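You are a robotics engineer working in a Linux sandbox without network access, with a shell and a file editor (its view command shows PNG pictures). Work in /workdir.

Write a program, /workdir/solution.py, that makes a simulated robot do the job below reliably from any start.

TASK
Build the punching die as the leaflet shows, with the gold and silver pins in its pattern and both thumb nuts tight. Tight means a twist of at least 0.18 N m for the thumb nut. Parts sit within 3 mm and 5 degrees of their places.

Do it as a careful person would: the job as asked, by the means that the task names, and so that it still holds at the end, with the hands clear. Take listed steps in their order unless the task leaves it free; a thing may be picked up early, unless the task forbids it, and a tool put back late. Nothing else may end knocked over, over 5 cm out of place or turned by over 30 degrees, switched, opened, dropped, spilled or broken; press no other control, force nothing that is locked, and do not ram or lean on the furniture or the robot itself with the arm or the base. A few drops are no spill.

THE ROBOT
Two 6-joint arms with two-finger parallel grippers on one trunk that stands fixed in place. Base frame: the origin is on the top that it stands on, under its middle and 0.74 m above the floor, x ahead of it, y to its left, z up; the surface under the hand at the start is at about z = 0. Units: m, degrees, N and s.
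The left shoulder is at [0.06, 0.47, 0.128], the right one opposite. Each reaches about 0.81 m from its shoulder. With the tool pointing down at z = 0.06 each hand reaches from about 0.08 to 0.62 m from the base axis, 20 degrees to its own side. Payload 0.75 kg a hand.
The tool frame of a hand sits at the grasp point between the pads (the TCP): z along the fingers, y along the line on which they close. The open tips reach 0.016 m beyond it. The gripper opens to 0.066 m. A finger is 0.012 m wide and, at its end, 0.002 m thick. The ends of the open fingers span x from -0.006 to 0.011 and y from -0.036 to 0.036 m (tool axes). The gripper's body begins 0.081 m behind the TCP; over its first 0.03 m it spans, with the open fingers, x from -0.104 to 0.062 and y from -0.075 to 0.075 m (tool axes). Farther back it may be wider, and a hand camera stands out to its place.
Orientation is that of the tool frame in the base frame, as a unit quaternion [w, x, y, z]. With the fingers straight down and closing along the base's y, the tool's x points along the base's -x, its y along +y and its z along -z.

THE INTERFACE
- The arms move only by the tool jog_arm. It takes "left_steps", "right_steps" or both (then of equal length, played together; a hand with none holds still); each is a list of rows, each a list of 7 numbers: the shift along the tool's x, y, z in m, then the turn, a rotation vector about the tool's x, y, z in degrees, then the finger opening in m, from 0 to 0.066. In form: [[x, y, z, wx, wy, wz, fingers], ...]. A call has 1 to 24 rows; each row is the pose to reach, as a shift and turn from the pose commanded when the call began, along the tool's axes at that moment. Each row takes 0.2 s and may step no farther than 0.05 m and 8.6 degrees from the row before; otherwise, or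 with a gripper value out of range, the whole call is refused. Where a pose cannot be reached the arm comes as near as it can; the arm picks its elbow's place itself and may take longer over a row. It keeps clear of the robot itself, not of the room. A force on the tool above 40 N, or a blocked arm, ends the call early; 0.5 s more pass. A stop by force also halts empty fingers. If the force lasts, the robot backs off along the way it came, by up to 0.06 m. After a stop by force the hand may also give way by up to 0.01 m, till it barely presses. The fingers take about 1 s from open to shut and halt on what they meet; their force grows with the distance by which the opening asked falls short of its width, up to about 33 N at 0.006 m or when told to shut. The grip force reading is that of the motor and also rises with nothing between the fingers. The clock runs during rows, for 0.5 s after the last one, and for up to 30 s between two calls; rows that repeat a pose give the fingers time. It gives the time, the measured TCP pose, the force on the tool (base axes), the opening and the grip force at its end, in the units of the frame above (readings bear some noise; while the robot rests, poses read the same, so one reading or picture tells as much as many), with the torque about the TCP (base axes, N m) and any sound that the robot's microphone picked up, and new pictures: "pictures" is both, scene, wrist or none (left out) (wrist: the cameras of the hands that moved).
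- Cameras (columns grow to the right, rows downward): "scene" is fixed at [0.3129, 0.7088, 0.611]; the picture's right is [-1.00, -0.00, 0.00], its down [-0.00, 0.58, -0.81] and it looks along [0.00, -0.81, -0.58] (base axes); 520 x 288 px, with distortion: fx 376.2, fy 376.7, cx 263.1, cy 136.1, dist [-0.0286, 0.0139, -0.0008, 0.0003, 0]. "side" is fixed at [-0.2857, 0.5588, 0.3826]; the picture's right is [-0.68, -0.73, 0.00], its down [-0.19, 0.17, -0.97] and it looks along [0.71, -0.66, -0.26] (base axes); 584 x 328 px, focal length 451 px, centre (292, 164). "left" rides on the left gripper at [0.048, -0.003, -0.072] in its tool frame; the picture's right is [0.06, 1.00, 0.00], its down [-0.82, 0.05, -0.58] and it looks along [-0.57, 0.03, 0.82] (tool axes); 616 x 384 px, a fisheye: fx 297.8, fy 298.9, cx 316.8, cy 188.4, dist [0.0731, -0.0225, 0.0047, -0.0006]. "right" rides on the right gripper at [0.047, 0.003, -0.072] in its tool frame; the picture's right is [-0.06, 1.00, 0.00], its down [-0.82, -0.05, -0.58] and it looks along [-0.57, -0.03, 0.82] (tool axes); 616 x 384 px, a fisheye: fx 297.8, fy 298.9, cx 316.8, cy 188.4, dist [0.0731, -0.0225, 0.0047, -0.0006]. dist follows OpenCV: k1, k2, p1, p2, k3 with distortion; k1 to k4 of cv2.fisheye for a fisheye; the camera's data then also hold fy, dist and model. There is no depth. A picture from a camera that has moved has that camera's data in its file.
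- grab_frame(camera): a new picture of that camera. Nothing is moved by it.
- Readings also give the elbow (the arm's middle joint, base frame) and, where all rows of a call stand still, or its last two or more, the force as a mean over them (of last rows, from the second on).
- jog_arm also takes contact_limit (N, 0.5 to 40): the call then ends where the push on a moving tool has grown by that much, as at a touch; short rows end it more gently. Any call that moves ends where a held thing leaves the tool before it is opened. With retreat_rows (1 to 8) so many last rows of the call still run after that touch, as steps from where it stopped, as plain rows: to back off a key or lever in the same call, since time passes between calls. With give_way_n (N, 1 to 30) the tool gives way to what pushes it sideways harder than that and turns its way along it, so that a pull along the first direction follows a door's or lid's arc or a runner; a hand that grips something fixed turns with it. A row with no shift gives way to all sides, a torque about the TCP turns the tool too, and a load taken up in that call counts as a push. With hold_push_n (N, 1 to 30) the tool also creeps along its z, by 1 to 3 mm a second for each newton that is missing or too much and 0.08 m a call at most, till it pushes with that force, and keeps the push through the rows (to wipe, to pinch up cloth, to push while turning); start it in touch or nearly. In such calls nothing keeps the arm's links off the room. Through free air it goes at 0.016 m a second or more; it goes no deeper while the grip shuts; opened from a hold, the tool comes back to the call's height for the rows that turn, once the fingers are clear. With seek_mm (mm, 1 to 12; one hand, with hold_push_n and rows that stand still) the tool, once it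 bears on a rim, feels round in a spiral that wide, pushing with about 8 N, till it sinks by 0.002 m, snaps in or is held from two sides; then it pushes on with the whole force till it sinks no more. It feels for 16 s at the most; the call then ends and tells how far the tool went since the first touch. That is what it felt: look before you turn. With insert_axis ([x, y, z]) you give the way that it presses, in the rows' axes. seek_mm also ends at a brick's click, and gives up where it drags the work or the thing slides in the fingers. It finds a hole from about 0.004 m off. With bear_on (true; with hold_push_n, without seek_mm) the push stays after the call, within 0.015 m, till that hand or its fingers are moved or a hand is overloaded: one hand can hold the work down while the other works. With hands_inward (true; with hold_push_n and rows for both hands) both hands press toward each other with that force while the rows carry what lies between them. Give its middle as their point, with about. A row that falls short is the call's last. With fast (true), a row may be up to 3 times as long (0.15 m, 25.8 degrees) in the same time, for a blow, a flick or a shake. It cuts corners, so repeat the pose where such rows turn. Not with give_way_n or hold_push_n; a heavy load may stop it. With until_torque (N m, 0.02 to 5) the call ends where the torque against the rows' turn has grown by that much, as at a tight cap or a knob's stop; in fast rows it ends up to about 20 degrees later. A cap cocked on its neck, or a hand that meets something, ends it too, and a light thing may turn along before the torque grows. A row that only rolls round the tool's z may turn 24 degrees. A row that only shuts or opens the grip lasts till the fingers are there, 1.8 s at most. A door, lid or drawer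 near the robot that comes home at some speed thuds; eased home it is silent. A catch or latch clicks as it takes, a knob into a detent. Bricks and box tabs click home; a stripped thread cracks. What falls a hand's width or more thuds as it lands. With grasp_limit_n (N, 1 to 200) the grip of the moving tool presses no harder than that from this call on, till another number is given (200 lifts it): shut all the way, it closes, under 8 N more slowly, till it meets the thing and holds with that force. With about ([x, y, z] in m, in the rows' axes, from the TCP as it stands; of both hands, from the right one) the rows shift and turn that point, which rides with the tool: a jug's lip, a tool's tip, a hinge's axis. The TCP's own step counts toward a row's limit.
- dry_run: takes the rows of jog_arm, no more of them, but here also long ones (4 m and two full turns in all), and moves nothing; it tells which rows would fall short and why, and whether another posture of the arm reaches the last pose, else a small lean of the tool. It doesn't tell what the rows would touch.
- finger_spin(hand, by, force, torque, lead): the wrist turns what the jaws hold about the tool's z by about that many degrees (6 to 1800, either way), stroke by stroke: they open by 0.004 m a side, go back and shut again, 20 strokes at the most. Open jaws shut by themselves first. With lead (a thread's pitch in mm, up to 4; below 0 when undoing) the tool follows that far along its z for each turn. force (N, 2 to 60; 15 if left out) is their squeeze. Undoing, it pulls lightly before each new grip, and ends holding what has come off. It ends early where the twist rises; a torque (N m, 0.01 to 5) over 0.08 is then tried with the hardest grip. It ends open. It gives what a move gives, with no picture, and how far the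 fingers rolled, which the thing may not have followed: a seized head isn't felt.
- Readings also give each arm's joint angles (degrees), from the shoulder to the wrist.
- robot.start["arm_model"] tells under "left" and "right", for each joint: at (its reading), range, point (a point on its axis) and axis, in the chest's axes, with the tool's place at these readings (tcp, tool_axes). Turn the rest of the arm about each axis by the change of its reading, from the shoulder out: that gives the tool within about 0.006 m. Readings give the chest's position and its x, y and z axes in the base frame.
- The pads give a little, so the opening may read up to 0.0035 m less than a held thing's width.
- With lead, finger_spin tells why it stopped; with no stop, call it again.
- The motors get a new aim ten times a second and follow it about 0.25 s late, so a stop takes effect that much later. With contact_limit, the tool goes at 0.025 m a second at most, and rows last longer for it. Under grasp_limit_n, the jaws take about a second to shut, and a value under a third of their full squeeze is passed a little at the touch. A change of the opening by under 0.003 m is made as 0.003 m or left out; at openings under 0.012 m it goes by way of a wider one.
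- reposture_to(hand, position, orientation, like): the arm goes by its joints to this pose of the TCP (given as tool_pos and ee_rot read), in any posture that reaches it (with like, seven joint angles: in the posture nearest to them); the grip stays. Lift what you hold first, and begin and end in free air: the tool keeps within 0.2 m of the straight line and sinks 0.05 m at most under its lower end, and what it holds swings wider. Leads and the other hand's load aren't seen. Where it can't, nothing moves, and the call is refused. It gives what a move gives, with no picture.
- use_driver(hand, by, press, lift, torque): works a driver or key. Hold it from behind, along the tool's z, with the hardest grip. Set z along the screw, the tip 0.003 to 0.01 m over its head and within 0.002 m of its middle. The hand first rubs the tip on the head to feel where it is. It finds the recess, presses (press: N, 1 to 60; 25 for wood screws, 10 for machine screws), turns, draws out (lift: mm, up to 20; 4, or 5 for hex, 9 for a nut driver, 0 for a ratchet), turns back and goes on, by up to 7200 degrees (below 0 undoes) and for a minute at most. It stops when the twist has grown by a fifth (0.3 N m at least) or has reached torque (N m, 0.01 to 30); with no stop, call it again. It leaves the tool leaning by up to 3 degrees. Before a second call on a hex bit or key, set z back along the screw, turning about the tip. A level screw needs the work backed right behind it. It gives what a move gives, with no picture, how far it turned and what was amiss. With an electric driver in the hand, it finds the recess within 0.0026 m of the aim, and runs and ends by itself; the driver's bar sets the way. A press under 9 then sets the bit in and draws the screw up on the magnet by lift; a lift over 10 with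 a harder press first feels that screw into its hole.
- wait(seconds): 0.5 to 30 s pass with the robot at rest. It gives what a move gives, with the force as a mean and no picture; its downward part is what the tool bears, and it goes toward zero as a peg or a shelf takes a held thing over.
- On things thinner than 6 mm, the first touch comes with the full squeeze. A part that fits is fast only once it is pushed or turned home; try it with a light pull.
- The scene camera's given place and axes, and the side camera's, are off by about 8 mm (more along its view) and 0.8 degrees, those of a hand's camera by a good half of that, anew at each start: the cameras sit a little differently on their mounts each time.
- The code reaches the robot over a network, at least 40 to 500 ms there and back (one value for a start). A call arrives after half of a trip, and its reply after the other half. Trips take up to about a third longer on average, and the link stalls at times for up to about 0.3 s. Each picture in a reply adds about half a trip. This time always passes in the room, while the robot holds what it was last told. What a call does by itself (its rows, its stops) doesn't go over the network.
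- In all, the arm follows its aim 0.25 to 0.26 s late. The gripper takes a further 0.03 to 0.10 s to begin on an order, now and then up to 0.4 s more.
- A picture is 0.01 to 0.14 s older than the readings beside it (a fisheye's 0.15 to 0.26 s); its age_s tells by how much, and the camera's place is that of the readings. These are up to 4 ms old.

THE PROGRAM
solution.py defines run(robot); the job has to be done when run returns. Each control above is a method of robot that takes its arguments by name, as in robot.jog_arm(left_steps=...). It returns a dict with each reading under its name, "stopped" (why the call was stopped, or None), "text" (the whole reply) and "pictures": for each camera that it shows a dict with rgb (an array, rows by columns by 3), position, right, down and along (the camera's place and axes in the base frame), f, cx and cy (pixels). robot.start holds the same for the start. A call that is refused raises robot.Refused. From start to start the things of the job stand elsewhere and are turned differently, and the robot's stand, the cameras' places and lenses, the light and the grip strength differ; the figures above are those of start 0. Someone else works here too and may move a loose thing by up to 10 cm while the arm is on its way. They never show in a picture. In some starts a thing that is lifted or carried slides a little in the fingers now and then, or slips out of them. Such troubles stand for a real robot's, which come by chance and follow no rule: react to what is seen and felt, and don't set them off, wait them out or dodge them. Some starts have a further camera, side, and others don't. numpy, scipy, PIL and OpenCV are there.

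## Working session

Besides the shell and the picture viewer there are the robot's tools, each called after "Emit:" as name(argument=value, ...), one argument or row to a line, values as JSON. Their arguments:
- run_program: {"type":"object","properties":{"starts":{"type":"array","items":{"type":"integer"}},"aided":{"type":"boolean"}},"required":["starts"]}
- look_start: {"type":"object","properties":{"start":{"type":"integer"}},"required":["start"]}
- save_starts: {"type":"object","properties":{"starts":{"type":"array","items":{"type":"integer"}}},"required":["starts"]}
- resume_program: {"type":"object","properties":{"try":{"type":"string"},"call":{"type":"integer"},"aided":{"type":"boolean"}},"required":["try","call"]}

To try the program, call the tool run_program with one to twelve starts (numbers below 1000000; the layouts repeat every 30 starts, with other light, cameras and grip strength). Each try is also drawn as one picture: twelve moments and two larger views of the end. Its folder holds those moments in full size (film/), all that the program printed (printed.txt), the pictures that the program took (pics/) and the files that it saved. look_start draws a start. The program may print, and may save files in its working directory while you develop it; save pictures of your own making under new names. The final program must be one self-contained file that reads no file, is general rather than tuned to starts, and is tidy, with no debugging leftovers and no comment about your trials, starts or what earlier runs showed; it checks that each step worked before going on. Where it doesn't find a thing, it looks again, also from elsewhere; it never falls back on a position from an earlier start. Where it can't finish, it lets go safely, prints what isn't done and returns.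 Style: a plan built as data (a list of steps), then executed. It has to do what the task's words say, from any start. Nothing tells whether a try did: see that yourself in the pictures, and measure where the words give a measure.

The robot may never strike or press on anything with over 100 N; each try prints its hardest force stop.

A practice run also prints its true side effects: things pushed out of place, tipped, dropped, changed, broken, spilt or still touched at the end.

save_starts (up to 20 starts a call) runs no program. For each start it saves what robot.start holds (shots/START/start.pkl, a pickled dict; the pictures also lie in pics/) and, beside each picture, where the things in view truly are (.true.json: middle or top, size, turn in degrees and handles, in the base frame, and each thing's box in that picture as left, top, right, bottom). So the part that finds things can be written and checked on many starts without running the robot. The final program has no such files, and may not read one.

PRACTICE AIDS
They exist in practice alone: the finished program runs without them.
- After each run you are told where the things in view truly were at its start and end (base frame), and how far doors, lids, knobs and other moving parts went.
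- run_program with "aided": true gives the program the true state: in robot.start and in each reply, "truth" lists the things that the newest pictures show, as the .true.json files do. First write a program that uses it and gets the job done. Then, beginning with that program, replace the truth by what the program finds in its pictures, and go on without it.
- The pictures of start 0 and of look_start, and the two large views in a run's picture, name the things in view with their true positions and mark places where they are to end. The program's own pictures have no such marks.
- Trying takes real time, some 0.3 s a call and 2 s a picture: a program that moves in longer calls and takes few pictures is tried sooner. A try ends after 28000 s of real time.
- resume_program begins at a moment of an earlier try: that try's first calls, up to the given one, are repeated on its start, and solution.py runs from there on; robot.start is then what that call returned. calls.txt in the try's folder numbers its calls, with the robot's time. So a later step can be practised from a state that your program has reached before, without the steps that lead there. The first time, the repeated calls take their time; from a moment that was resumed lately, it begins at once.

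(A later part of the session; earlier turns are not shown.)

View /tmp/m1.png

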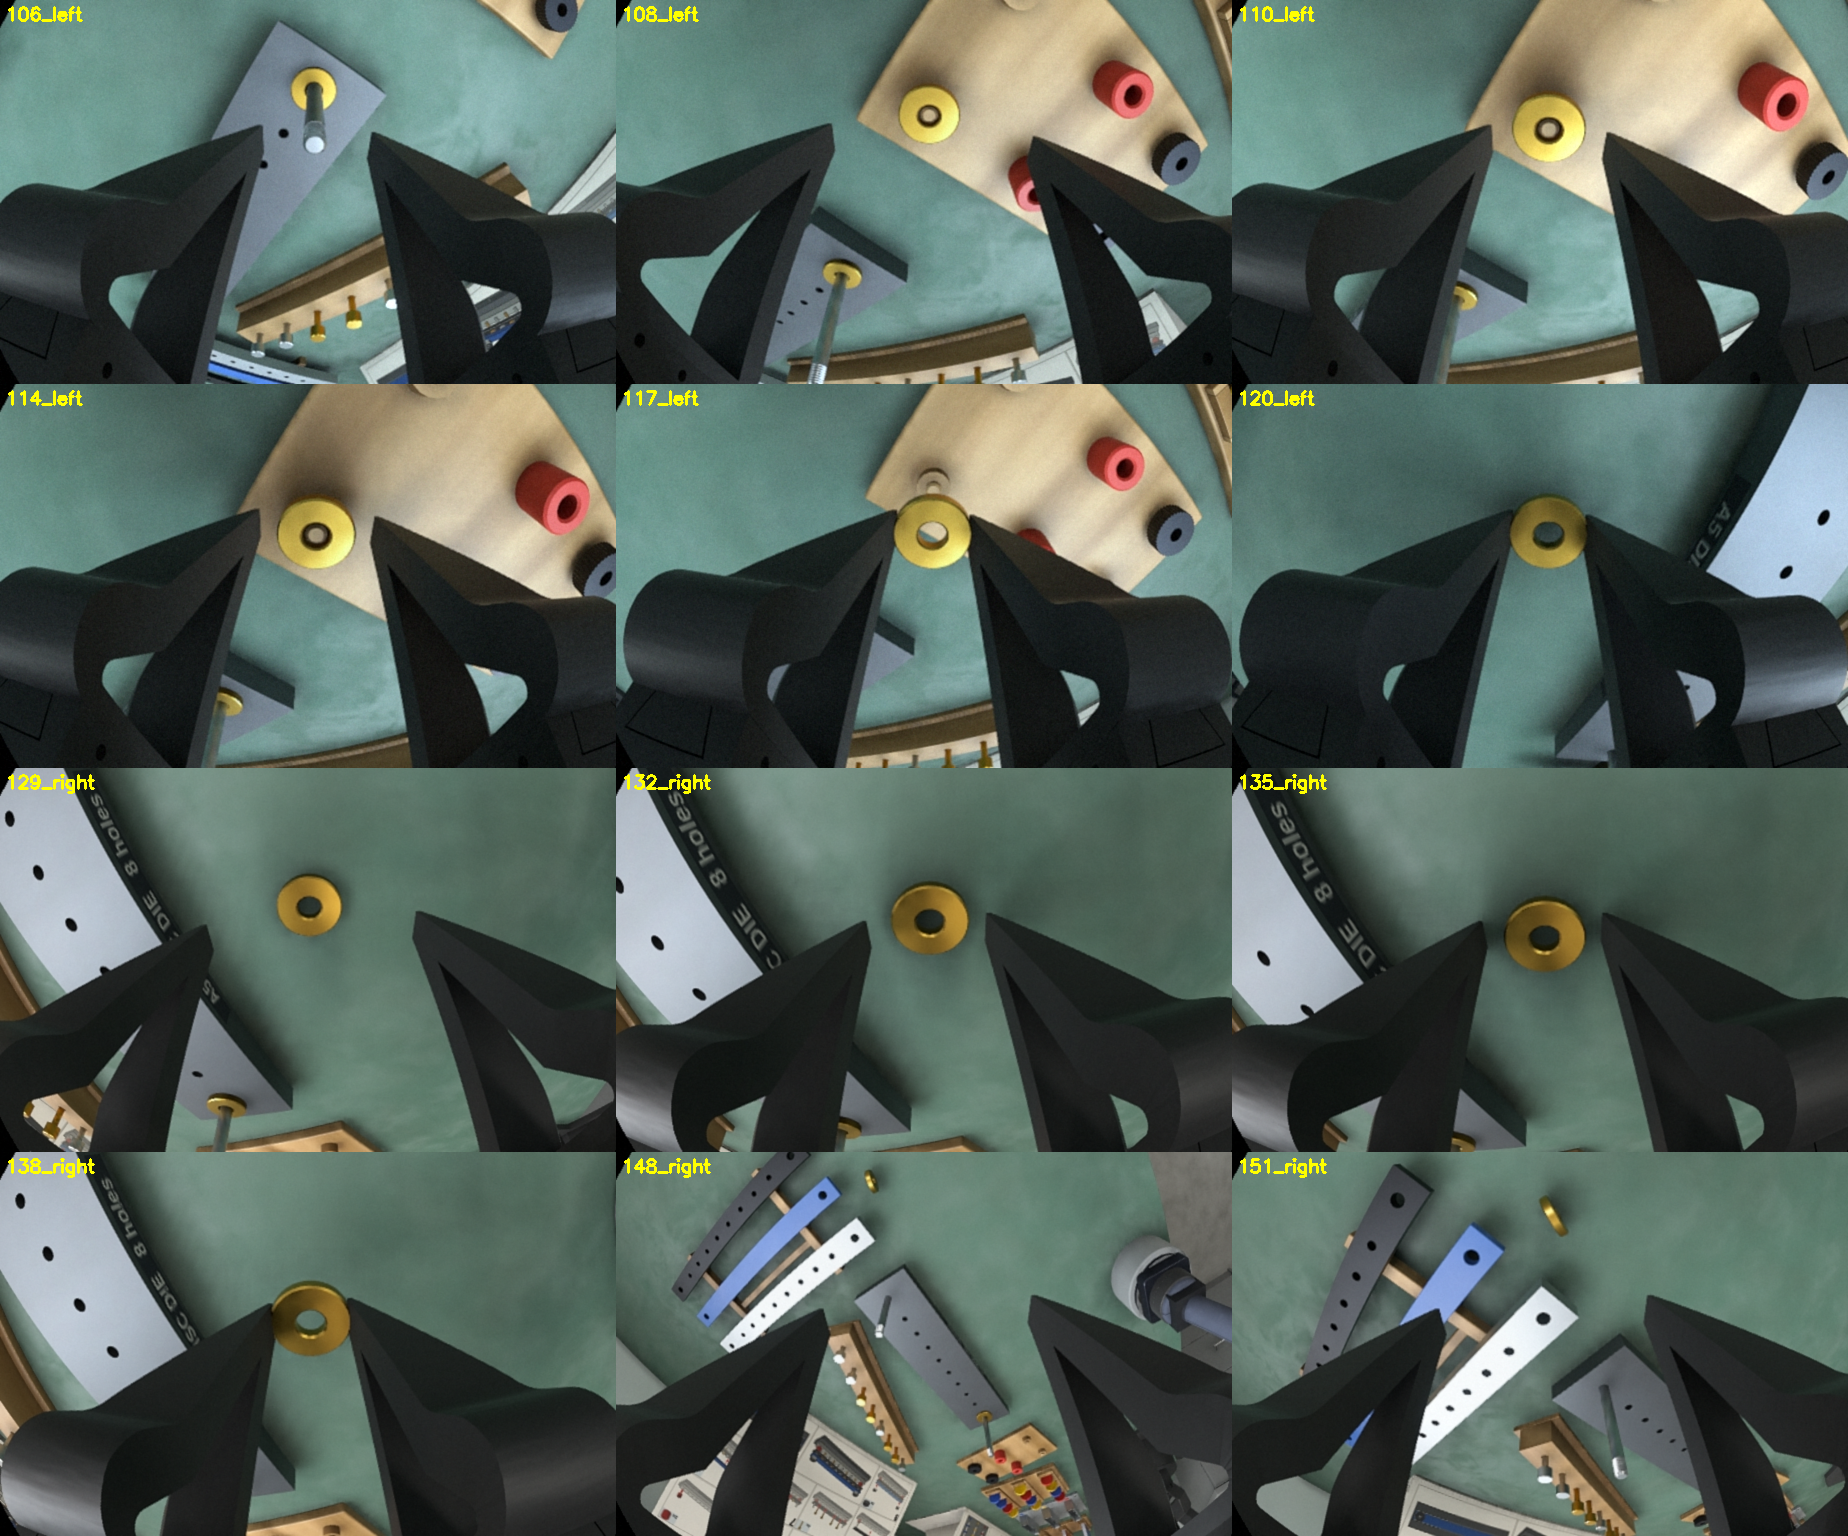

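```bash
cd /workdir && cat src/d_kit.py && sed -n 255,280p src/f_job.py && cat src/c_map.py
```

```text
# ---------------------------------------------------------------- the kit

class Kind:
    """Shape, outer size and colour of a kind of thing.

    tips is how high over its underside the fingertips take it; its feet have to meet a post or a hole.
    A tall thing can fall over: on_side is its pose when it lies along x, and girth its mean thickness.
    """

    def __init__(self, name, shape, size, colour, tips=0):
        self.name, self.shape, self.colour, self.tips = name, shape, colour, tips
        self.length, self.width, self.height = size
        self.round, self.middle = self.length == self.width, np.array([0, 0, self.height / 2])
        self.tall, slender = self.round and self.height > 15, self.width < 15
        self.girth = 9 if slender else self.width
        self.on_side = shift(z=self.girth / 2) @ turn(y=85 if slender else 90) @ shift(*-self.middle)
        self.play = 0.6 if slender else 1 if self.round else 1.4
        self.headings = range(0, 360, 15 if self.round else 180)
        self.feet = np.array([(x, 0, 0) for x in ((0,) if self.round else POSTS.values())])

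    def fits(self, opening):
        """Whether shut fingers that read this opening can be holding such a thing."""
        return abs(opening - self.width + 1) < 3


POSTS = {'left': 121.9, 'right': -121.9}          # along the die, whose x points to the robot's left
POST_TOP, POST_STEP, PITCH = 92, 81, 1.25         # the threaded end is thinner than the post below the step
PIN_HOLES = (3.5 - np.arange(8)) * 25.4
RACK_HOLES = (3.5 - np.arange(8)) * 36


def ring_kind(name, radius, bore, height, chamfer, colour, tips, hub=0):
    shape = Shape(cylinders=[(0, 0, radius, hub, height, chamfer, chamfer)], rims=[(0, 0, bore, height - chamfer)])
    return Kind(name, shape, (2 * radius, 2 * radius, height), colour, tips)


def bar_kind(name, width, height, post_hole, pin_hole, colour, tips):
    holes = [(x, 0, post_hole, height) for x in POSTS.values()]
    holes += [(x, 0, pin_hole, height) for x in PIN_HOLES if pin_hole]
    shape = Shape([(273.8, width, 0, height)], **{'holes' if colour == 'light' else 'rims': holes})
    return Kind(name, shape, (273.8, width, height), colour, tips)


def pin_kind(name, length, colour):
    shape = Shape(cylinders=[(0, 0, 3, 0, length - 10, 0.6, 0), (0, 0, 6.4, length - 10, length, 0, 0.6)])
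    return Kind(name, shape, (12.8, 12.8, length), colour, length - 8)


DIE = Kind('die', Shape([(283.8, 72, 0, 18)], [(x, 0, 4, 18, POST_TOP, 0, 1) for x in POSTS.values()],
                        [(x, 0, 3.1, 18) for x in PIN_HOLES]), (284, 72, 18), 'grey')
TRAY = Kind('tray', Shape([(168, 108, 0, 10)]), (168, 108, 10), 'wood')
RACK = Kind('rack', Shape([(290, 48, 0, 6), (290, 32, 6, 30)]), (290, 48, 15), 'wood')
GUIDE_BAR = bar_kind('guide bar', 30, 14, 4.3, 3.3, 'light', -2)
PIN_CARRIER = bar_kind('pin carrier', 26, 8, 4.2, 3.1, 'black', -5)
PRESSURE_BAR = bar_kind('pressure bar', 23.8, 8, 4.5, 0, 'blue', -5)
SPACER = ring_kind('spacer', 12.55, 4.6, 5, 0.65, 'wood', 0.6)
BUFFER = ring_kind('buffer', 10.55, 4.55, 20, 1, 'red', 9)
NUT = ring_kind('thumb nut', 13.8, 4.2, 14, 0, 'black', 5, hub=4.3)
GOLD_PIN, SILVER_PIN = pin_kind('gold pin', 51, 'wood'), pin_kind('silver pin', 47, 'grey')
BARS, RINGS, PINS = (GUIDE_BAR, PIN_CARRIER, PRESSURE_BAR), (SPACER, BUFFER, NUT), (GOLD_PIN, SILVER_PIN)
RAIL_TOP, RACK_FLOOR = 12, 6
ON_TRAY = [(kind, shift(x, y, z)) for kind, x, z in ((SPACER, -60, 18), (BUFFER, 0, 10), (NUT, 60, 10))
           for y in (30, -30)]


            if angles is not None and arm.angles_for(T) is not None:
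                cost += np.abs(angles - np.clip(angles, *EASY_RANGE)).sum() + abs(angles[5]) / 30 + 200 * abs(T[2, 1])
                body = carry(T, points)
                if cost < least and body[:, 2].min() > -6 and (room := self.room(body, but)) > 0.5:
                    least, best = min((least, best), (cost + 3 * max(8 - room, 0), T), key=lambda pair: pair[0])
        return least, best

    def grip_for(self, arm, part, T, makeshift=False):
        """Cost and hand pose of the best grip on a part at T; a makeshift grip only serves to move it elsewhere.

        A part that lies is gripped at a slant, so that the hand can bring it upright.
        A nut is taken on the axis of the last joint.
        """
        kind, options, leans = part.kind, [], (0, 10, 20) if part.kind in PINS else (0,)
        if kind.tall and lean_of(T) > 45:
            leans = (-115, -90, -65, 65, 90, 115) if makeshift else (-45,)
        elif makeshift and kind.round:
            leans = (0, 10, 18, 26)
        for lean in leans:
            tips = max(kind.tips, 0.6 + 5 * np.sin(lean * DEG) - T[2, 3] * (kind in BARS))
            grip = shift(z=tips + 4) @ turn(y=-lean) @ DOWN @ inverse(PADS) @ shift(3 * (kind is NUT))
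            for along in (0,) if kind.round else (0, -20, 20, -40, 40, -60, 60):
                holds = [T @ flat(along, 0, 0, yaw) @ grip for yaw in kind.headings]
                options += [(lean_of(hold @ DOWN) / 2 + abs(along) / 4, hold) for hold in holds]
        return self.choose(arm, options, kind.width + 12, (part, part.base), 40)

# ---------------------------------------------------------------- the map

class Frame:
    """A pose relative to a base frame (None is the table), with six uncertain numbers."""

    def __init__(self, world, base, offset):
        self.base, self.offset, self.known, self.index = base, offset, False, world.enrol(self)

    def pose(self):
        return self.offset if self.base is None else self.base.pose() @ self.offset

    def nudge(self, x):
        self.offset = self.offset @ twist(x)

    def sway(self):
        """Twist, in the table's frame, per unit of each of the six numbers."""
        return adjoint(self.pose())

    def rides_on(self, other):
        return self is other or (self.base is not None and self.base.rides_on(other))


class Joints(Frame):
    """An arm's tool; its six numbers are the errors of the joint readings."""

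    def __init__(self, world, shoulder):
        super().__init__(world, None, np.zeros(6))
        self.shoulder, self.angles = np.array(shoulder, float), np.zeros(6)

    def pose(self):
        return chain(self.shoulder, self.angles + self.offset)[0]

    def nudge(self, x):
        self.offset = self.offset + x

    def sway(self):
        return chain(self.shoulder, self.angles + self.offset)[1]


class Thing(Frame):
    """A body of some kind, with its origin under its middle.

    home is what it stood on and where, before it was picked up; torques are those that a nut has borne.
    """

    def __init__(self, world, kind, base=None, offset=shift()):
        super().__init__(world, base, offset)
        self.kind, self.fallen, self.home, self.torques = kind, False, None, ()
        world.things.append(self)

    def middle(self):
        return carry(self.pose(), self.kind.middle)

    def lies(self):
        return self.kind.tall and lean_of(self.pose()) > 45


class Marks:
    """The edge points of some things that a view should show, and how the map moves them."""

    def __init__(self, world, view, things):
        camera, hand = view.camera.pose(), view.camera.base
        to_camera, camera_sway, found = inverse(camera), world.sway(view.camera), []
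        blockers = [(t.kind.shape, inverse(t.pose())) for t in world.things if t.known or t in things]
        for number, thing in enumerate(things):
            T = thing.pose()
            points, steps, dark = thing.kind.shape.outline(carry(inverse(T), camera[:3, 3]))
            points, steps = carry(T, points), steps @ T[:3, :3].T
            seen = np.flatnonzero(view.shows(view.pixels(points), not thing.rides_on(hand)))
            for shape, to_shape in blockers:
                seen = seen[~shape.hides(carry(to_shape, points[seen]), carry(to_shape, camera[:3, 3]))]
            points, steps = points[seen], steps[seen]
            pixel = view.project(carry(to_camera, points))
            by_shift = np.stack([view.project(carry(to_camera, points + axis * 0.01)) - pixel
                                 for axis in np.eye(3)], 2) * 100
            by_twist = np.concatenate([by_shift, np.cross(points[:, None], by_shift) * DEG], 2)
            found.append((pixel, np.einsum('nij,nj->ni', by_shift, steps), dark[seen],
                          by_twist @ (world.sway(thing) - camera_sway), np.full(len(seen), number)))
        self.pixel, step, self.dark, self.motion, self.owner = (np.concatenate(c) for c in zip(*found))
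        length = np.linalg.norm(step, axis=1) + 1e-9
        self.normal = step[:, ::-1] * (-1, 1) / length[:, None]
        self.weight = np.minimum(length / 3, 1) * np.where(self.dark, 2, 1)

    def thin(self, count):
        keep = slice(None, None, len(self.pixel) // count + 1)
        for name, values in vars(self).items():
            setattr(self, name, values[keep])
        return self


class World:
    """Where everything is and how well that is known: a Kalman filter fed with edges."""

    def __init__(self):
        self.frames, self.things, self.doubt = [], [], np.zeros((0, 0))

    def enrol(self, frame):
        self.frames.append(frame)
        self.doubt = np.pad(self.doubt, (0, 6))
        return slice(len(self.doubt) - 6, len(self.doubt))

    def sway(self, frame):
        sway = np.zeros((6, len(self.doubt)))
        while frame is not None:
            sway[:, frame.index], frame = frame.sway(), frame.base
        return sway

    def nudge(self, x):
        for frame in self.frames:
            if x[frame.index].any():
                frame.nudge(x[frame.index])

    def save(self):
        return [(f.base, f.offset, f.known) for f in self.frames], self.doubt.copy()

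    def restore(self, saved):
        for frame, state in zip(self.frames, saved[0]):
            frame.base, frame.offset, frame.known = state
        self.doubt = saved[1].copy()

    def fade(self, frame, keep):
        self.doubt[frame.index] *= keep
        self.doubt[:, frame.index] *= keep

    def loosen(self, frame, sigmas, about=None):
        """Add doubt about a frame, given along its own axes or those of the pose about."""
        A = np.eye(6) if about is None else adjoint(inverse(frame.pose()) @ about)
        self.doubt[frame.index, frame.index] += A @ np.diag(np.square(sigmas)) @ A.T

    def put(self, thing, base, T, sigmas, about=None):
        """Say that a thing is at T and from now on moves with base."""
        thing.base, thing.offset, thing.known = base, T if base is None else inverse(base.pose()) @ T, True
        self.fade(thing, 0)
        self.loosen(thing, sigmas, about)

    def root(self):
        values, vectors = np.linalg.eigh(self.doubt)
        return vectors[:, values > 1e-9] * np.sqrt(values[values > 1e-9])

    def anchor(self, view, thing, sigma):
        """Take it that a thing shows within sigma pixels of where the map has it."""
        motion = Marks(self, view, [thing]).motion
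        rows = motion.reshape(-1, len(self.doubt)) @ (root := self.root())
        certainty = np.eye(root.shape[1]) + rows.T @ rows * 2 / (max(len(motion), 1) * sigma ** 2)
        self.doubt = root @ np.linalg.solve(certainty, root.T)

    def fit(self, view, things):
        """Move the map so that the things lie on the view's edges; give the share of each that does.

        The others ride on the first, so they vouch for it where they cover it up.
        """
        root = self.root()
        total = np.zeros(root.shape[1])
        for scale in (1.2, 0.25):
            marks = Marks(self, view, things).thin(450)
            if len(marks.pixel) < 12:
                return np.zeros(len(things))
            motion = marks.motion @ root * scale
            rows = motion.reshape(-1, len(total))
            values, vectors = np.linalg.eigh(rows.T @ rows / len(motion))
            sizes, ways = np.sqrt(np.abs(values[::-1])), vectors.T[::-1]
            if sizes[0] > 1:
                ways = ways[sizes > 0.4][:10]
                blurs = [b for b in (16, 12, 8, 8, 4, 4, 2, 2) if b <= max(sizes[0] * 0.7, 2)]
                step = view.search(marks, motion @ ways.T, blurs) @ ways * scale
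                self.nudge(root @ step)
                total += step
        for reach in (4, 3, 2, 2):
            marks = Marks(self, view, things)
            if len(marks.pixel) < 12:
                return np.zeros(len(things))
            miss, strength = view.nearest_edges(marks, reach)
            rows, step = np.einsum('ni,nij->nj', marks.normal, marks.motion) @ root, 0 * total
            for _ in range(3):
                left = miss - rows @ step
                weight = marks.weight * np.minimum(strength / 10, 1) / (1 + (left * 2.5 / reach) ** 2) ** 2
                certainty = np.eye(len(total)) + rows.T @ (rows * weight[:, None])
                step = np.linalg.solve(certainty, rows.T @ (weight * miss) - total)
            self.nudge(root @ step)
            total += step
        self.doubt = root @ np.linalg.solve(certainty, root.T)
        hit = (np.abs(miss - rows @ step) < 0.9) * np.clip(strength / 2 - 0.5, 0, 1) * marks.weight
        self.last = marks, hit, total  #D
        hits, full = (np.bincount(marks.owner * 2 + marks.dark, w, 2 * len(things)).reshape(-1, 2)
                      for w in (hit, marks.weight))
        shares = np.minimum(hits[:, 0] / (full[:, 0] + 2), (hits[:, 1] + 8) / (full[:, 1] + 8) + 0.1)
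        shares[0] = max(shares[0], np.average(shares, weights=full.sum(1)))
        return shares

    def lengthwise(self, view, thing):
        """Share of a thing's marks that lie on edges, each counted by what it tells of a shift along the thing."""
        marks = Marks(self, view, [thing])
        miss, strength = view.nearest_edges(marks, 2)
        telling = marks.weight * (marks.normal * marks.motion[..., thing.index.start]).sum(1) ** 2
        return telling @ ((np.abs(miss) < 0.9) & (strength > 2)) / telling.sum()


# ---------------------------------------------------------------- finding things

# Log ratios red : green and blue : green, counted from those of the table; glare makes them paler.
HUES = {'table': [(0, 0)], 'grey': [(0.14, 0.15)], 'wood': [(0.4, -0.18), (0.24, -0.05)],
        'blue': [(-0.22, 0.55), (-0.05, 0.4)], 'red': [(1.1, 0.1)]}
FAR_OFF = 1200                 # a small thing loses a whole point of its score this far from where it last was
CELL = 2
CELLS = np.moveaxis(np.mgrid[60:640:CELL, -580:500:CELL], 0, -1)


def colour_map(view, height):
    """For each colour, how much each cell of the work area has it (-1 to 1; 0 where unseen)."""
    pixels = view.pixels(np.dstack([CELLS, np.full(CELLS.shape[:2], height)]))
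    eye = view.camera.pose()[:3, 3]
    seen = view.shows(pixels) & (np.linalg.norm(CELLS - eye[:2], axis=2) < 1.2 * eye[2])
    if seen.sum() < 100:
        return None
    red, green, blue = np.moveaxis(np.log(view.sample(pixels, cv2.blur(view.image, (2, 2))) + 6), -1, 0)
    tone, clipped = np.dstack([red - green, blue - green]), np.log(261) - green[..., None]
    greenness = -tone[seen].sum(1)
    table = np.median(tone[seen][greenness >= np.median(greenness)], 0)

    def likeness(hue):
        lost = np.maximum(table + hue - clipped, 0)
        return 1 / (((table + hue - lost - tone) ** 2 + 0.1 * lost ** 2).sum(2) + 0.002) ** 2

    like = {name: sum(map(likeness, hues)) for name, hues in HUES.items()}
    total = sum(like.values())
    share = {name: value / total for name, value in like.items()}
    bare = share['table'] * seen
    brightness = green - cv2.blur(green * bare, (61, 61)) / (cv2.blur(bare, (61, 61)) + 1e-6)
    share['black'] = (1 - share['wood'] - share['blue'] - bare / 2) * np.clip(0.4 - brightness * 3, 0, 1)
    share['light'] = np.clip(share['grey'] * 2, 0, 1) * np.clip(0.6 + brightness * 3, 0, 1)
    return {name: ((2 * value - 1) * seen).astype(np.float32) for name, value in share.items()}


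def circles(view, kind, height, near):
    """Scores and poses at which the round top of a thing of that kind may show; those near a place score higher."""
    middles = np.c_[CELLS.reshape(-1, 2), np.full(CELLS.size // 2, height + kind.height)]
    middles = middles[view.shows(view.pixels(middles))]
    centres, layers, found = view.pixels(middles), view.edge_layers(2), []
    scores = -np.linalg.norm(middles[:, :2] - near, axis=1) / FAR_OFF
    for angle in range(0, 360, 20):
        rim = view.pixels(middles + carry(turn(z=angle), (kind.width / 2, 0, 0)))
        u, v = np.clip(rim + 1.5, 0, (view.width + 1, view.height + 1)).astype(int).T
        scores += layers[np.round(np.arctan2(*(rim - centres).T[::-1]) / (np.pi / 8)).astype(int) % 8, v, u] / 18
    while len(found) < 10 and scores.max(initial=0) > 0.3:
        best = scores.argmax()
        found.append((scores[best], shift(*middles[best, :2], height)))
        scores[np.linalg.norm(middles - middles[best], axis=1) < kind.width * 0.8] = 0
    return found


def patches(view, length, width, colour, base, height):
    """Poses at which a patch of that size and colour shows at a height over a base, best first."""
    colours = colour_map(view, base + height)
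    if colours is None:
        return []
    half = int(length / 2 + 14) // CELL + 4
    x, y = (np.indices((2 * half + 1,) * 2) - half) * CELL
    yaws, scores = np.arange(-90, 90, 3), []
    for yaw in yaws * DEG:
        along, across = x * np.cos(yaw) + y * np.sin(yaw), y * np.cos(yaw) - x * np.sin(yaw)
        outside = np.maximum(np.abs(along) - length / 2, np.abs(across) - width / 2)
        inner, border = outside < 0, (outside > 2) & (outside < 14)
        pattern = (inner / inner.sum() - border / border.sum()).astype(np.float32)
        scores.append(cv2.filter2D(colours[colour], -1, pattern, borderType=cv2.BORDER_CONSTANT))
    best, best_yaw, poses = np.max(scores, 0), yaws[np.argmax(scores, 0)], []
    while len(poses) < 3 and best.max() > 0.5:
        cell = np.unravel_index(best.argmax(), best.shape)
        poses.append(flat(*CELLS[cell], base, best_yaw[cell]))
        taken = carry(inverse(poses[-1]), np.dstack([CELLS, 0 * best]))
        best[(np.abs(taken[..., :2]) < (length * 0.7, width * 0.7)).all(2)] = 0
    return poses
```

```bash
cd /workdir && cat src/b_shape.py && cat src/z_dev.py && cat build.py
```

```text
# ---------------------------------------------------------------- shapes

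class Shape:
    """Points along the edges of a body.

    boxes are (length, width, bottom, top), cylinders (x, y, radius, bottom, top) and
    their chamfers at the bottom and the top,
    holes and rims (x, y, radius, height); a hole is darker than the face around it.
    lines are (start, end, count) and show from all sides.
    """

    def __init__(self, boxes=(), cylinders=(), holes=(), rims=(), lines=()):
        self.boxes = np.array([[[-a / 2, -b / 2, c], [a / 2, b / 2, d]] for a, b, c, d in boxes])
        self.cylinders, unit, rows, flanks = [], np.eye(3), [], []

        def add(points, step, face, other_face, dark=0):
            columns = [np.broadcast_to(v, points.shape) for v in (points, step, face, other_face)]
            rows.append(np.c_[(*columns, np.full(len(points), dark))])

        def line(start, end, count, face, other_face):
            step = np.subtract(end, start) / count
            add(start + step * (np.arange(count)[:, None] + 0.5), step, face, other_face)

        def circle(x, y, radius, z):
            count = int(np.clip(radius * 3.5, 16, 40))
            angle = np.arange(count) * 2 * np.pi / count
            out = np.c_[np.cos(angle), np.sin(angle), np.zeros(count)]
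            return out * radius + (x, y, z), np.cross(unit[2], out) * radius * angle[1], out

        for box in self.boxes:
            for i, j, k in ((0, 1, 2), (1, 2, 0), (2, 0, 1)):
                for u, v in ((0, 0), (0, 1), (1, 0), (1, 1)):
                    start = unit[j] * box[u, j] + unit[k] * box[v, k]
                    line(start + unit[i] * box[0, i], start + unit[i] * box[1, i],
                         int(max(3, (box[1, i] - box[0, i]) / 4)),
                         unit[j] * (2 * u - 1), unit[k] * (2 * v - 1))
        for x, y, radius, bottom, top, *chamfers in cylinders:
            for z, way, chamfer in zip((bottom, top), (-1, 1), chamfers):
                points, step, out = circle(x, y, radius, z - way * chamfer)
                add(points, step, out, way * unit[2] + out * (chamfer > 0))
                if chamfer:
                    points, step, out = circle(x, y, radius - chamfer, z)
                    add(points, step, way * unit[2], way * unit[2] + out)
            bottom, top = bottom + chamfers[0], top - chamfers[1]
            self.cylinders.append((x, y, radius, bottom, top))
            count = int(max(3, (top - bottom) / 1.5))
            step = (top - bottom) / count
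            flanks += [(x, y, radius, bottom + step * (i + 0.5), step, side)
                       for i in range(count) for side in (-1, 1)]
        for dark, circles in enumerate((rims, holes)):
            for ring in circles:
                add(*circle(*ring)[:2], unit[2], unit[2], dark)
        for start, end, count in lines:
            line(start, end, count, unit[2], -unit[2])
        self.rows, self.flanks = np.vstack(rows), np.array(flanks).reshape(-1, 6)

    def outline(self, eye):
        """Edge points that face the eye, the step to the next point, and which lie on a hole."""
        sight = eye - self.rows[:, :3]
        facing = np.maximum((sight * self.rows[:, 6:9]).sum(1), (sight * self.rows[:, 9:12]).sum(1))
        rows = self.rows[facing > 0.18 * np.linalg.norm(sight, axis=1)]
        x, y, radius, z, step, side = self.flanks.T
        reach = np.hypot(eye[0] - x, eye[1] - y) + 1e-9
        angle = np.arctan2(eye[1] - y, eye[0] - x) + side * np.arccos(np.minimum(radius / reach, 1))
        flanks = np.c_[x + radius * np.cos(angle), y + radius * np.sin(angle), z]
        return (np.vstack([rows[:, :3], flanks]), np.vstack([rows[:, 3:6], np.outer(step, (0, 0, 1))]),
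                np.r_[rows[:, 12], 0 * z] > 0)

    def hides(self, points, eye, skin=0.15):
        """Which points cannot be seen from the eye because of this shape."""
        way, hidden = eye - points, np.zeros(len(points), bool)
        way[np.abs(way) < 1e-6] = 1e-6
        for low, high in self.boxes:
            a, b = (low + skin - points) / way, (high - skin - points) / way
            enter, leave = np.minimum(a, b).max(1), np.maximum(a, b).min(1)
            hidden |= (leave > np.maximum(enter, 0)) & (enter < 1)
        for x, y, radius, bottom, top in self.cylinders:
            off, square = points[:, :2] - (x, y), (way[:, :2] ** 2).sum(1)
            middle = -(off * way[:, :2]).sum(1) / square
            half = np.sqrt(np.maximum(middle ** 2 - ((off ** 2).sum(1) - (radius - skin) ** 2) / square, 0))
            a, b = (bottom + skin - points[:, 2]) / way[:, 2], (top - skin - points[:, 2]) / way[:, 2]
            enter = np.maximum(middle - half, np.minimum(a, b))
            leave = np.minimum(middle + half, np.maximum(a, b))
            hidden |= (leave > np.maximum(enter, 0)) & (enter < 1)
        return hidden

    def distance(self, points):
        """How far the nearest of the points is from this shape; below zero inside it."""
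        gaps = [np.maximum(low - points, points - high) for low, high in self.boxes]
        gaps += [np.c_[np.hypot(*(points[:, :2] - (x, y)).T) - radius,
                       np.maximum(bottom - points[:, 2], points[:, 2] - top)]
                 for x, y, radius, bottom, top in self.cylinders]
        return min((np.linalg.norm(np.maximum(g, 0), axis=1) + np.minimum(g.max(1), 0)).min() for g in gaps)


# Corners of the finger on the +y side in the tool frame, y counted from its pad.
FINGER_TIP = np.array([3.6, 0, 16])
FINGER = FINGER_TIP + np.array([[-25.17, 5.49, -56], [-4.87, -0.1, 0], [4.87, -0.05, 0],
                                [4.87, 2.22, 0], [16.61, 26.78, -58]])


def finger_corners(opening):
    return [(FINGER + (0, opening / 2, 0)) * (1, side, 1) for side in (-1, 1)]


def gripper_points(opening):
    """Points over the fingers, the camera and the underside of the gripper, in the tool frame."""
    up, a, b, side = (v.ravel() for v in np.meshgrid((0, 6, 14, 24, 36, 50, 62, 76, 90), (0, 0.5, 1),
                                                     (0, 0.33, 0.67, 1), (-1, 1)))
    thickness = np.interp(up, (0, 55, 62), (2.2, 26, 42))
    fingers = np.c_[-4.9 - 0.36 * up + a * (9.8 + 0.56 * up), side * (opening / 2 + b * thickness), -up]
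    camera = [(x, y, -84) for x in (30, 44, 58) for y in (-21, -7, 7, 21)]
    body = [(x, y, -97) for x in np.linspace(-108, 58, 12) for y in np.linspace(-75, 75, 11)]
    return np.vstack([fingers, camera, body]) + FINGER_TIP


def finger_shape(opening):
    lines = []
    for far, tip_far, tip_near, tip_outer, near in finger_corners(opening):
        for a, b, start, end, count in ((tip_outer, near, 0.03, 0.75, 40), (tip_far, far, 0.06, 0.75, 40),
                                        (tip_near, tip_far, 0.15, 0.85, 10)):
            lines.append((a + (b - a) * start, a + (b - a) * end, count))
    return Shape(lines=lines)


# ---------------------------------------------------------------- pictures

class View:
    """One picture of a hand's fisheye camera; free marks what the fingers leave in sight."""

    def __init__(self, picture, camera):
        self.image = picture['rgb'].astype(np.float32)
        self.height, self.width = self.image.shape[:2]
        self.focal = np.array([picture['f'], picture['fy']])
        self.centre = np.array([picture['cx'], picture['cy']])
        self.lens = np.r_[np.array(picture['dist'])[::-1], 1]
        self.camera, self.free, self.layers = camera, np.ones((self.height, self.width), bool), {}

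    def project(self, points):
        """Pixels of points given in the camera's frame."""
        off = np.hypot(points[..., 0], points[..., 1]) + 1e-9
        angle = np.arctan2(off, points[..., 2])
        bent = angle * np.polyval(self.lens, np.minimum(angle, 1.5) ** 2)
        return points[..., :2] * (bent / off)[..., None] * self.focal + self.centre

    def pixels(self, points):
        return self.project(carry(inverse(self.camera.pose()), points))

    def shows(self, pixels, behind_fingers=True):
        u, v = np.moveaxis(np.round(pixels).astype(int), -1, 0)
        inside = (u > 3) & (u < self.width - 4) & (v > 3) & (v < self.height - 4)
        return inside & self.free[v * inside, u * inside] if behind_fingers else inside

    def sample(self, pixels, image=None, smooth=cv2.INTER_LINEAR):
        return cv2.remap(self.image if image is None else image, pixels.astype(np.float32), None,
                         smooth, borderMode=cv2.BORDER_REPLICATE)

    def mask_fingers(self, opening):
        mask = np.zeros(self.free.shape, np.uint8)
        for side, corners in zip((-1, 1), finger_corners(opening)):
            corners[0] += (corners[0] - corners[1]) * 0.18
            corners[4] += (corners[3] - corners[4]) * 0.09
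            rim = np.vstack([np.linspace(a, b, 8) for a, b in zip(corners, corners[1:])])
            rim = self.project(carry(inverse(self.camera.offset), rim))
            out = rim[-1, 0] + side * 900
            rim = np.vstack([rim, (out, rim[-1, 1] - 40), (out, 900), (rim[0, 0], 900)])
            cv2.fillPoly(mask, [np.round(rim).astype(np.int32)], 1)
        self.free = cv2.dilate(mask, np.ones((7, 7), np.uint8)) == 0

    def edge_layers(self, blur):
        """Strength of edges in eight directions, spread over blur pixels."""
        if not self.layers:
            smooth = cv2.GaussianBlur(self.image, (0, 0), 0.8)
            gx, gy = (cv2.Sobel(smooth, -1, i, 1 - i, scale=1 / 8) for i in (1, 0))
            xx, xy, yy = (gx * gx).mean(2), (gx * gy).mean(2), (gy * gy).mean(2)
            self.layers[0] = []
            for angle in np.arange(8) * np.pi / 8:
                c, s = np.cos(angle), np.sin(angle)
                across = np.maximum(c * c * xx + 2 * c * s * xy + s * s * yy, 0)
                edge = np.maximum(np.sqrt(across) - 1.5 * np.sqrt(np.maximum(xx + yy - across, 0)) - 0.4, 0)
                self.layers[0].append((edge / (edge + 2.5)).astype(np.float32))
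        if blur not in self.layers:
            disc = cv2.getStructuringElement(cv2.MORPH_ELLIPSE, (blur // 2 * 2 + 1,) * 2)
            layers = [cv2.GaussianBlur(cv2.dilate(e, disc), (0, 0), 0.6 * blur) for e in self.layers[0]]
            self.layers[blur] = np.pad(layers, ((0, 0), (1, 1), (1, 1)), constant_values=0.15)
        return self.layers[blur]

    def search(self, marks, motion, blurs, count=2500):
        """The x, in standard deviations, for which marks moved by motion @ x lie best on edges."""
        chance, size = np.random.default_rng(0), motion.shape[2]
        mean, spread = np.zeros(size), np.eye(size)
        layer = np.round(np.arctan2(marks.normal[:, 1], marks.normal[:, 0]) / (np.pi / 8)).astype(np.int32) % 8
        motion, start = motion.astype(np.float32), marks.pixel.astype(np.float32) + 1.5
        weight = (marks.weight / marks.weight.sum()).astype(np.float32)
        for blur in blurs:
            layers = self.edge_layers(blur)
            trials = (mean + chance.standard_normal((count, size)) @ spread.T).astype(np.float32)
            trials[0] = mean
            u, v = (np.clip(trials @ motion[:, i].T + start[:, i], 0, limit + 1).astype(np.int32)
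                    for i, limit in enumerate((self.width, self.height)))
            score = layers.ravel()[(layer * (self.height + 2) + v) * (self.width + 2) + u] @ weight
            best = trials[np.argsort(0.002 * (trials ** 2).sum(1) - score)[:count // 40]]
            mean = (best[0] + best[:8].mean(0)) / 2
            spread = np.linalg.cholesky((best - mean).T @ (best - mean) * 1.2 / len(best)
                                        + 0.03 * spread @ spread.T + 1e-8 * np.eye(size))
        return best[0].astype(float)

    def nearest_edges(self, marks, reach):
        """Distance along each mark's normal to the best edge within reach, and that edge's strength."""
        steps = np.arange(-reach - 1.5, reach + 1.6, 0.5)
        across = marks.pixel[:, None] + marks.normal[:, None] * steps[:, None]
        along = (marks.normal[:, ::-1] * (1, -1) * np.where(marks.dark, 0.5, 1)[:, None])[:, None]
        colour = sum(self.sample(across + along * i, smooth=cv2.INTER_CUBIC) for i in (-1, 0, 1)) / 3
        slope = (colour[:, 4:] - colour[:, :-4] + colour[:, 3:-1] - colour[:, 1:-3]) / 3
        slope = np.where(marks.dark[:, None], slope.mean(2), np.sqrt((slope ** 2).mean(2)))
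        before, here, after, steps = slope[:, :-2], slope[:, 1:-1], slope[:, 2:], steps[3:-3]
        peaks = np.where((here >= before) & (here > after) & (here > 1), here, 0)
        best = np.arange(len(peaks)), (np.sqrt(peaks) * np.exp(-1.4 * (steps / reach) ** 2)).argmax(1)
        curve = np.minimum(before[best] - 2 * here[best] + after[best], -1e-6)
        fine = np.clip(0.25 * (before[best] - after[best]) / curve, -0.5, 0.5)
        return steps[best[1]] + fine, peaks[best]




# ======== development harness (not part of the final program)
import pickle, traceback, base64, zlib, time, os
np.set_printoptions(precision=2, suppress=True, linewidth=200)
Kind.__repr__ = lambda s: s.name
_TRUE = []
MOVES = []; _LOG = []; _N = [0]; _ROBOT = [None]
def log(*a):
    a = [round(float(x), 2) if isinstance(x, (float, np.floating)) else x for x in a]
    a = [x.ravel() if isinstance(x, np.ndarray) else x for x in a]
    with open('log.txt', 'a') as f: print(f'[{_ROBOT[0].count if _ROBOT[0] else 0}]', *a, file=f)
class _Counted:
    def __init__(s, robot, count): s.r = robot; s.count = count; s.start = robot.start; s.Refused = robot.Refused; s.last = robot.start
    def __getattr__(s, name):
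        f = getattr(s.r, name)
        def call(**kw):
            s.count += 1; s.last = f(**kw)
            extra = [l for l in s.last['text'].split('\n') if l and not l.startswith(('left_', 'right_', 'chest', 'time', 'left joints', 'right joints'))]
            if extra or name not in ('jog_arm', 'reposture_to'): log('TEXT', name, {k: v for k, v in kw.items() if 'steps' not in k}, extra, s.last['stopped'])
            if 'truth' in s.last and kw.get('pictures', 'none') != 'none':
                with open('truth.pkl', 'ab') as g: pickle.dump((s.count, s.last['truth']), g)
            return s.last
        return call
def _state(job):
    plain = (int, float, bool, str, np.ndarray, type(None), np.floating, np.bool_, tuple)
    fr = job.world.frames; kinds = {id(v): k for k, v in globals().items() if isinstance(v, Kind)}
    def enc(v):
        if isinstance(v, Frame): return ('F', fr.index(v))
        if isinstance(v, Kind): return ('K', kinds.get(id(v)))
        if isinstance(v, tuple): return ('T', [enc(u) for u in v])
        if isinstance(v, plain): return ('V', v)
    def attrs(o): return {k: enc(v) for k, v in vars(o).items() if enc(v)}
    return dict(frames=[attrs(f) for f in fr], arms={k: attrs(a) for k, a in job.arms.items()}, job=attrs(job), doubt=job.world.doubt.astype(np.float64))
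def _load(job, st):
    fr = job.world.frames
    while len(fr) < len(st['frames']): Frame(job.world, None, shift())
    def dec(e): return tuple(map(dec, e[1])) if e[0] == 'T' else fr[e[1]] if e[0] == 'F' else globals().get(e[1] or '') if e[0] == 'K' else e[1]
    for o, a in [*zip(fr, st['frames']), *((job.arms[k], a) for k, a in st['arms'].items()), (job, st['job'])]:
        for k, e in a.items(): setattr(o, k, dec(e))
    job.world.doubt = st['doubt']
def snap(job, view, things):
    _N[0] += 1
    if _ROBOT[0] is None: return
    st = _state(job)
    if not os.path.exists(f'v{view.call}.png'): cv2.imwrite(f'v{view.call}.png', view.image[..., ::-1].astype(np.uint8))
    with open('fits.pkl', 'ab') as f: pickle.dump(zlib.compress(pickle.dumps(dict(n=_N[0], call=view.call, opening=view.opening, hand=[k for k, a in job.arms.items() if a.camera is view.camera][0], things=[job.world.frames.index(t) for t in things], state=st)), 1), f)
def overlay(job, view, things, shares, saved):
    ch = ''
    if hasattr(job.world, 'last'):
        ch = f'prior {np.linalg.norm(job.world.last[2]):.1f} n {len(job.world.last[1])}'
    log(f' fit#{_N[0]}', ' '.join(f'{t.kind.name[:6]}:{s:.2f}' for t, s in zip(things, shares) if s > 0 or t is things[0]), ch)
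STRESS = False
def _stress(job, robot):
    """practice only: let go of parts at moments like those of real slips"""
    rng = np.random.default_rng(int(abs(robot.start['left_tool_pos'][0] * 1e4 + robot.start['pictures']['left']['f'] * 100)))
    plan = {}; dropped = {}
    real_pick, real_jog = Hands.pick, Arm.jog
    def pick(self, arm, part, *more):
        plan.clear()
        if dropped.get(id(part), 0) < 1 and rng.random() < (0.3 if part.kind in PINS else 0.8 if part.kind is BUFFER else 0.3):
            plan.update(part=part, mode='down' if part.kind in PINS else rng.choice(['lift', 'rise', 'rise'] + ['down'] * (part.kind in RINGS)))
        real_pick(self, arm, part, *more)
    def jog(self, moves, pictures='none'):
        part, row = plan.get('part'), None
        if part is not None and part.base is self.hand and len(moves) > 3:
            T0 = chain(self.joints.shoulder, self.told)[0]
            z = np.array([(T0 @ twist(m))[2, 3] - T0[2, 3] for m in moves]) + part.pose()[2, 3]; risen = z - part.home[1][2, 3]
            away = np.linalg.norm((part.pose() - part.home[1])[:2, 3]) > 30 or np.linalg.norm(moves[-1][:3]) > 110
            if plan['mode'] == 'lift': row = np.flatnonzero(risen > rng.uniform(15, 32))
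            if plan['mode'] == 'rise' and risen[-1] != risen[0] and len(moves) > 8: row = np.flatnonzero(risen > rng.uniform(42, 85))
            if plan['mode'] == 'down' and away: row = np.flatnonzero((z < rng.uniform(88 if part.kind in PINS else 50, 100)) & (np.arange(len(z)) > z.argmax()) & (part.kind not in PINS or z.max() > 105))
        if row is None or not len(row): return real_jog(self, moves, pictures)
        row = row[0]; moves = list(moves)[:row + 2]; moves += moves[-1:] * (len(moves) < 23)
        rows = [[*(m[:3] / 1000).tolist(), *m[3:].tolist(), float(part.kind.width + 6) / 1000 * (i >= row - 1)] for i, m in enumerate(moves)]
        self.read(self.robot.jog_arm(**{self.name + '_steps': rows}))
        log('DROP', part.kind, plan['mode'], z[row], part.pose()[:3, 3]); dropped[id(part)] = 1; plan.clear()
        self.told, self.in_step = self.joints.angles.copy(), False
        raise Trouble(f'practice drop of the {part.kind.name}')
    Hands.pick, Arm.jog = pick, jog
RESUME = None
LAST = None
def run(robot):
    first, count, st = RESUME if RESUME else (0, 0, None)
    robot = _ROBOT[0] = _Counted(robot, count)
    job = Job(robot); t0 = time.time()
    if STRESS: _stress(job, robot)
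    if st:
        _load(job, pickle.loads(zlib.decompress(base64.b64decode(st))))
    try:
        if first < 0:
            number, step = -1, ()
            return experiment(job, robot)
        for number, step in list(enumerate(PLAN))[first:LAST]:
            with open('checks.pkl', 'ab') as f: pickle.dump((number, robot.count, base64.b64encode(zlib.compress(pickle.dumps(_state(job))))), f)
            log('STEP', number, *step, 't', robot.last['time_s'], 'real', time.time() - t0, time.strftime('%X'))
            mishaps = (Trouble, robot.Refused, np.linalg.LinAlgError)
            if mishap := job.carry_out(step, mishaps):
                print('GAVE UP at', number, describe(step), robot.count); job.give_up(mishaps); return
        for t in job.one.values(): log('MAP', t.kind, untwist(t.pose())[[0, 1, 5]])
        print('all steps done', robot.count, robot.last['time_s'])
    except Exception as e:
        log(traceback.format_exc()); print('failed at', number, *step[:3], repr(e))
    finally:
        pickle.dump(MOVES, open('moves.pkl', 'wb'))
#!/usr/bin/env python3
"""build.py [final] [resume RUN STEP]"""
import sys,glob,pickle,re
a=sys.argv[1:]
src=''.join(open(f).read() for f in sorted(glob.glob('/workdir/src/[a-y]_*.py')))
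if 'final' in a:
    src=''.join(l for l in src.splitlines(True) if not l.rstrip().endswith('#D'))
else:
    dev=open('/workdir/src/z_dev.py').read()
    if 'resume' in a:
        run,step=a[a.index('resume')+1:][:2];r=run.split('/')+['*'];d=glob.glob(f'/workdir/runs/{int(r[0]):03d}_start{r[1]}')[0];f=open(d+'/checks.pkl','rb')
        while True:
            c=pickle.load(f)
            if c[0]==int(step): break
        if 'as' in a: c=(int(a[a.index('as')+1]),*c[1:])
        dev=dev.replace('RESUME = None',f'RESUME = {c!r}');print('resume',d.split('/')[-1],'call',c[1])
    if 'exp' in a:
        import zlib,base64
        run,n,file=a[a.index('exp')+1:][:3];r=run.split('/')+['*'];d=glob.glob(f'/workdir/runs/{int(r[0]):03d}_start{r[1]}')[0];f=open(d+'/fits.pkl','rb')
        while True:
            e=pickle.loads(zlib.decompress(pickle.load(f)))
            if e['n']==int(n): break
        c=(-1,e['call'],base64.b64encode(zlib.compress(pickle.dumps(e['state']))))
        dev=dev.replace('RESUME = None',f'RESUME = {c!r}')+open(file).read();print('resume',d.split('/')[-1],'call',c[1])
    if 'stress' in a: dev=dev.replace('STRESS = False','STRESS = True')
    if 'upto' in a: dev=dev.replace('LAST = None','LAST = '+a[a.index('upto')+1])
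    src+=dev
open('/workdir/solution.py','w').write(src);compile(src,'solution.py','exec')
```

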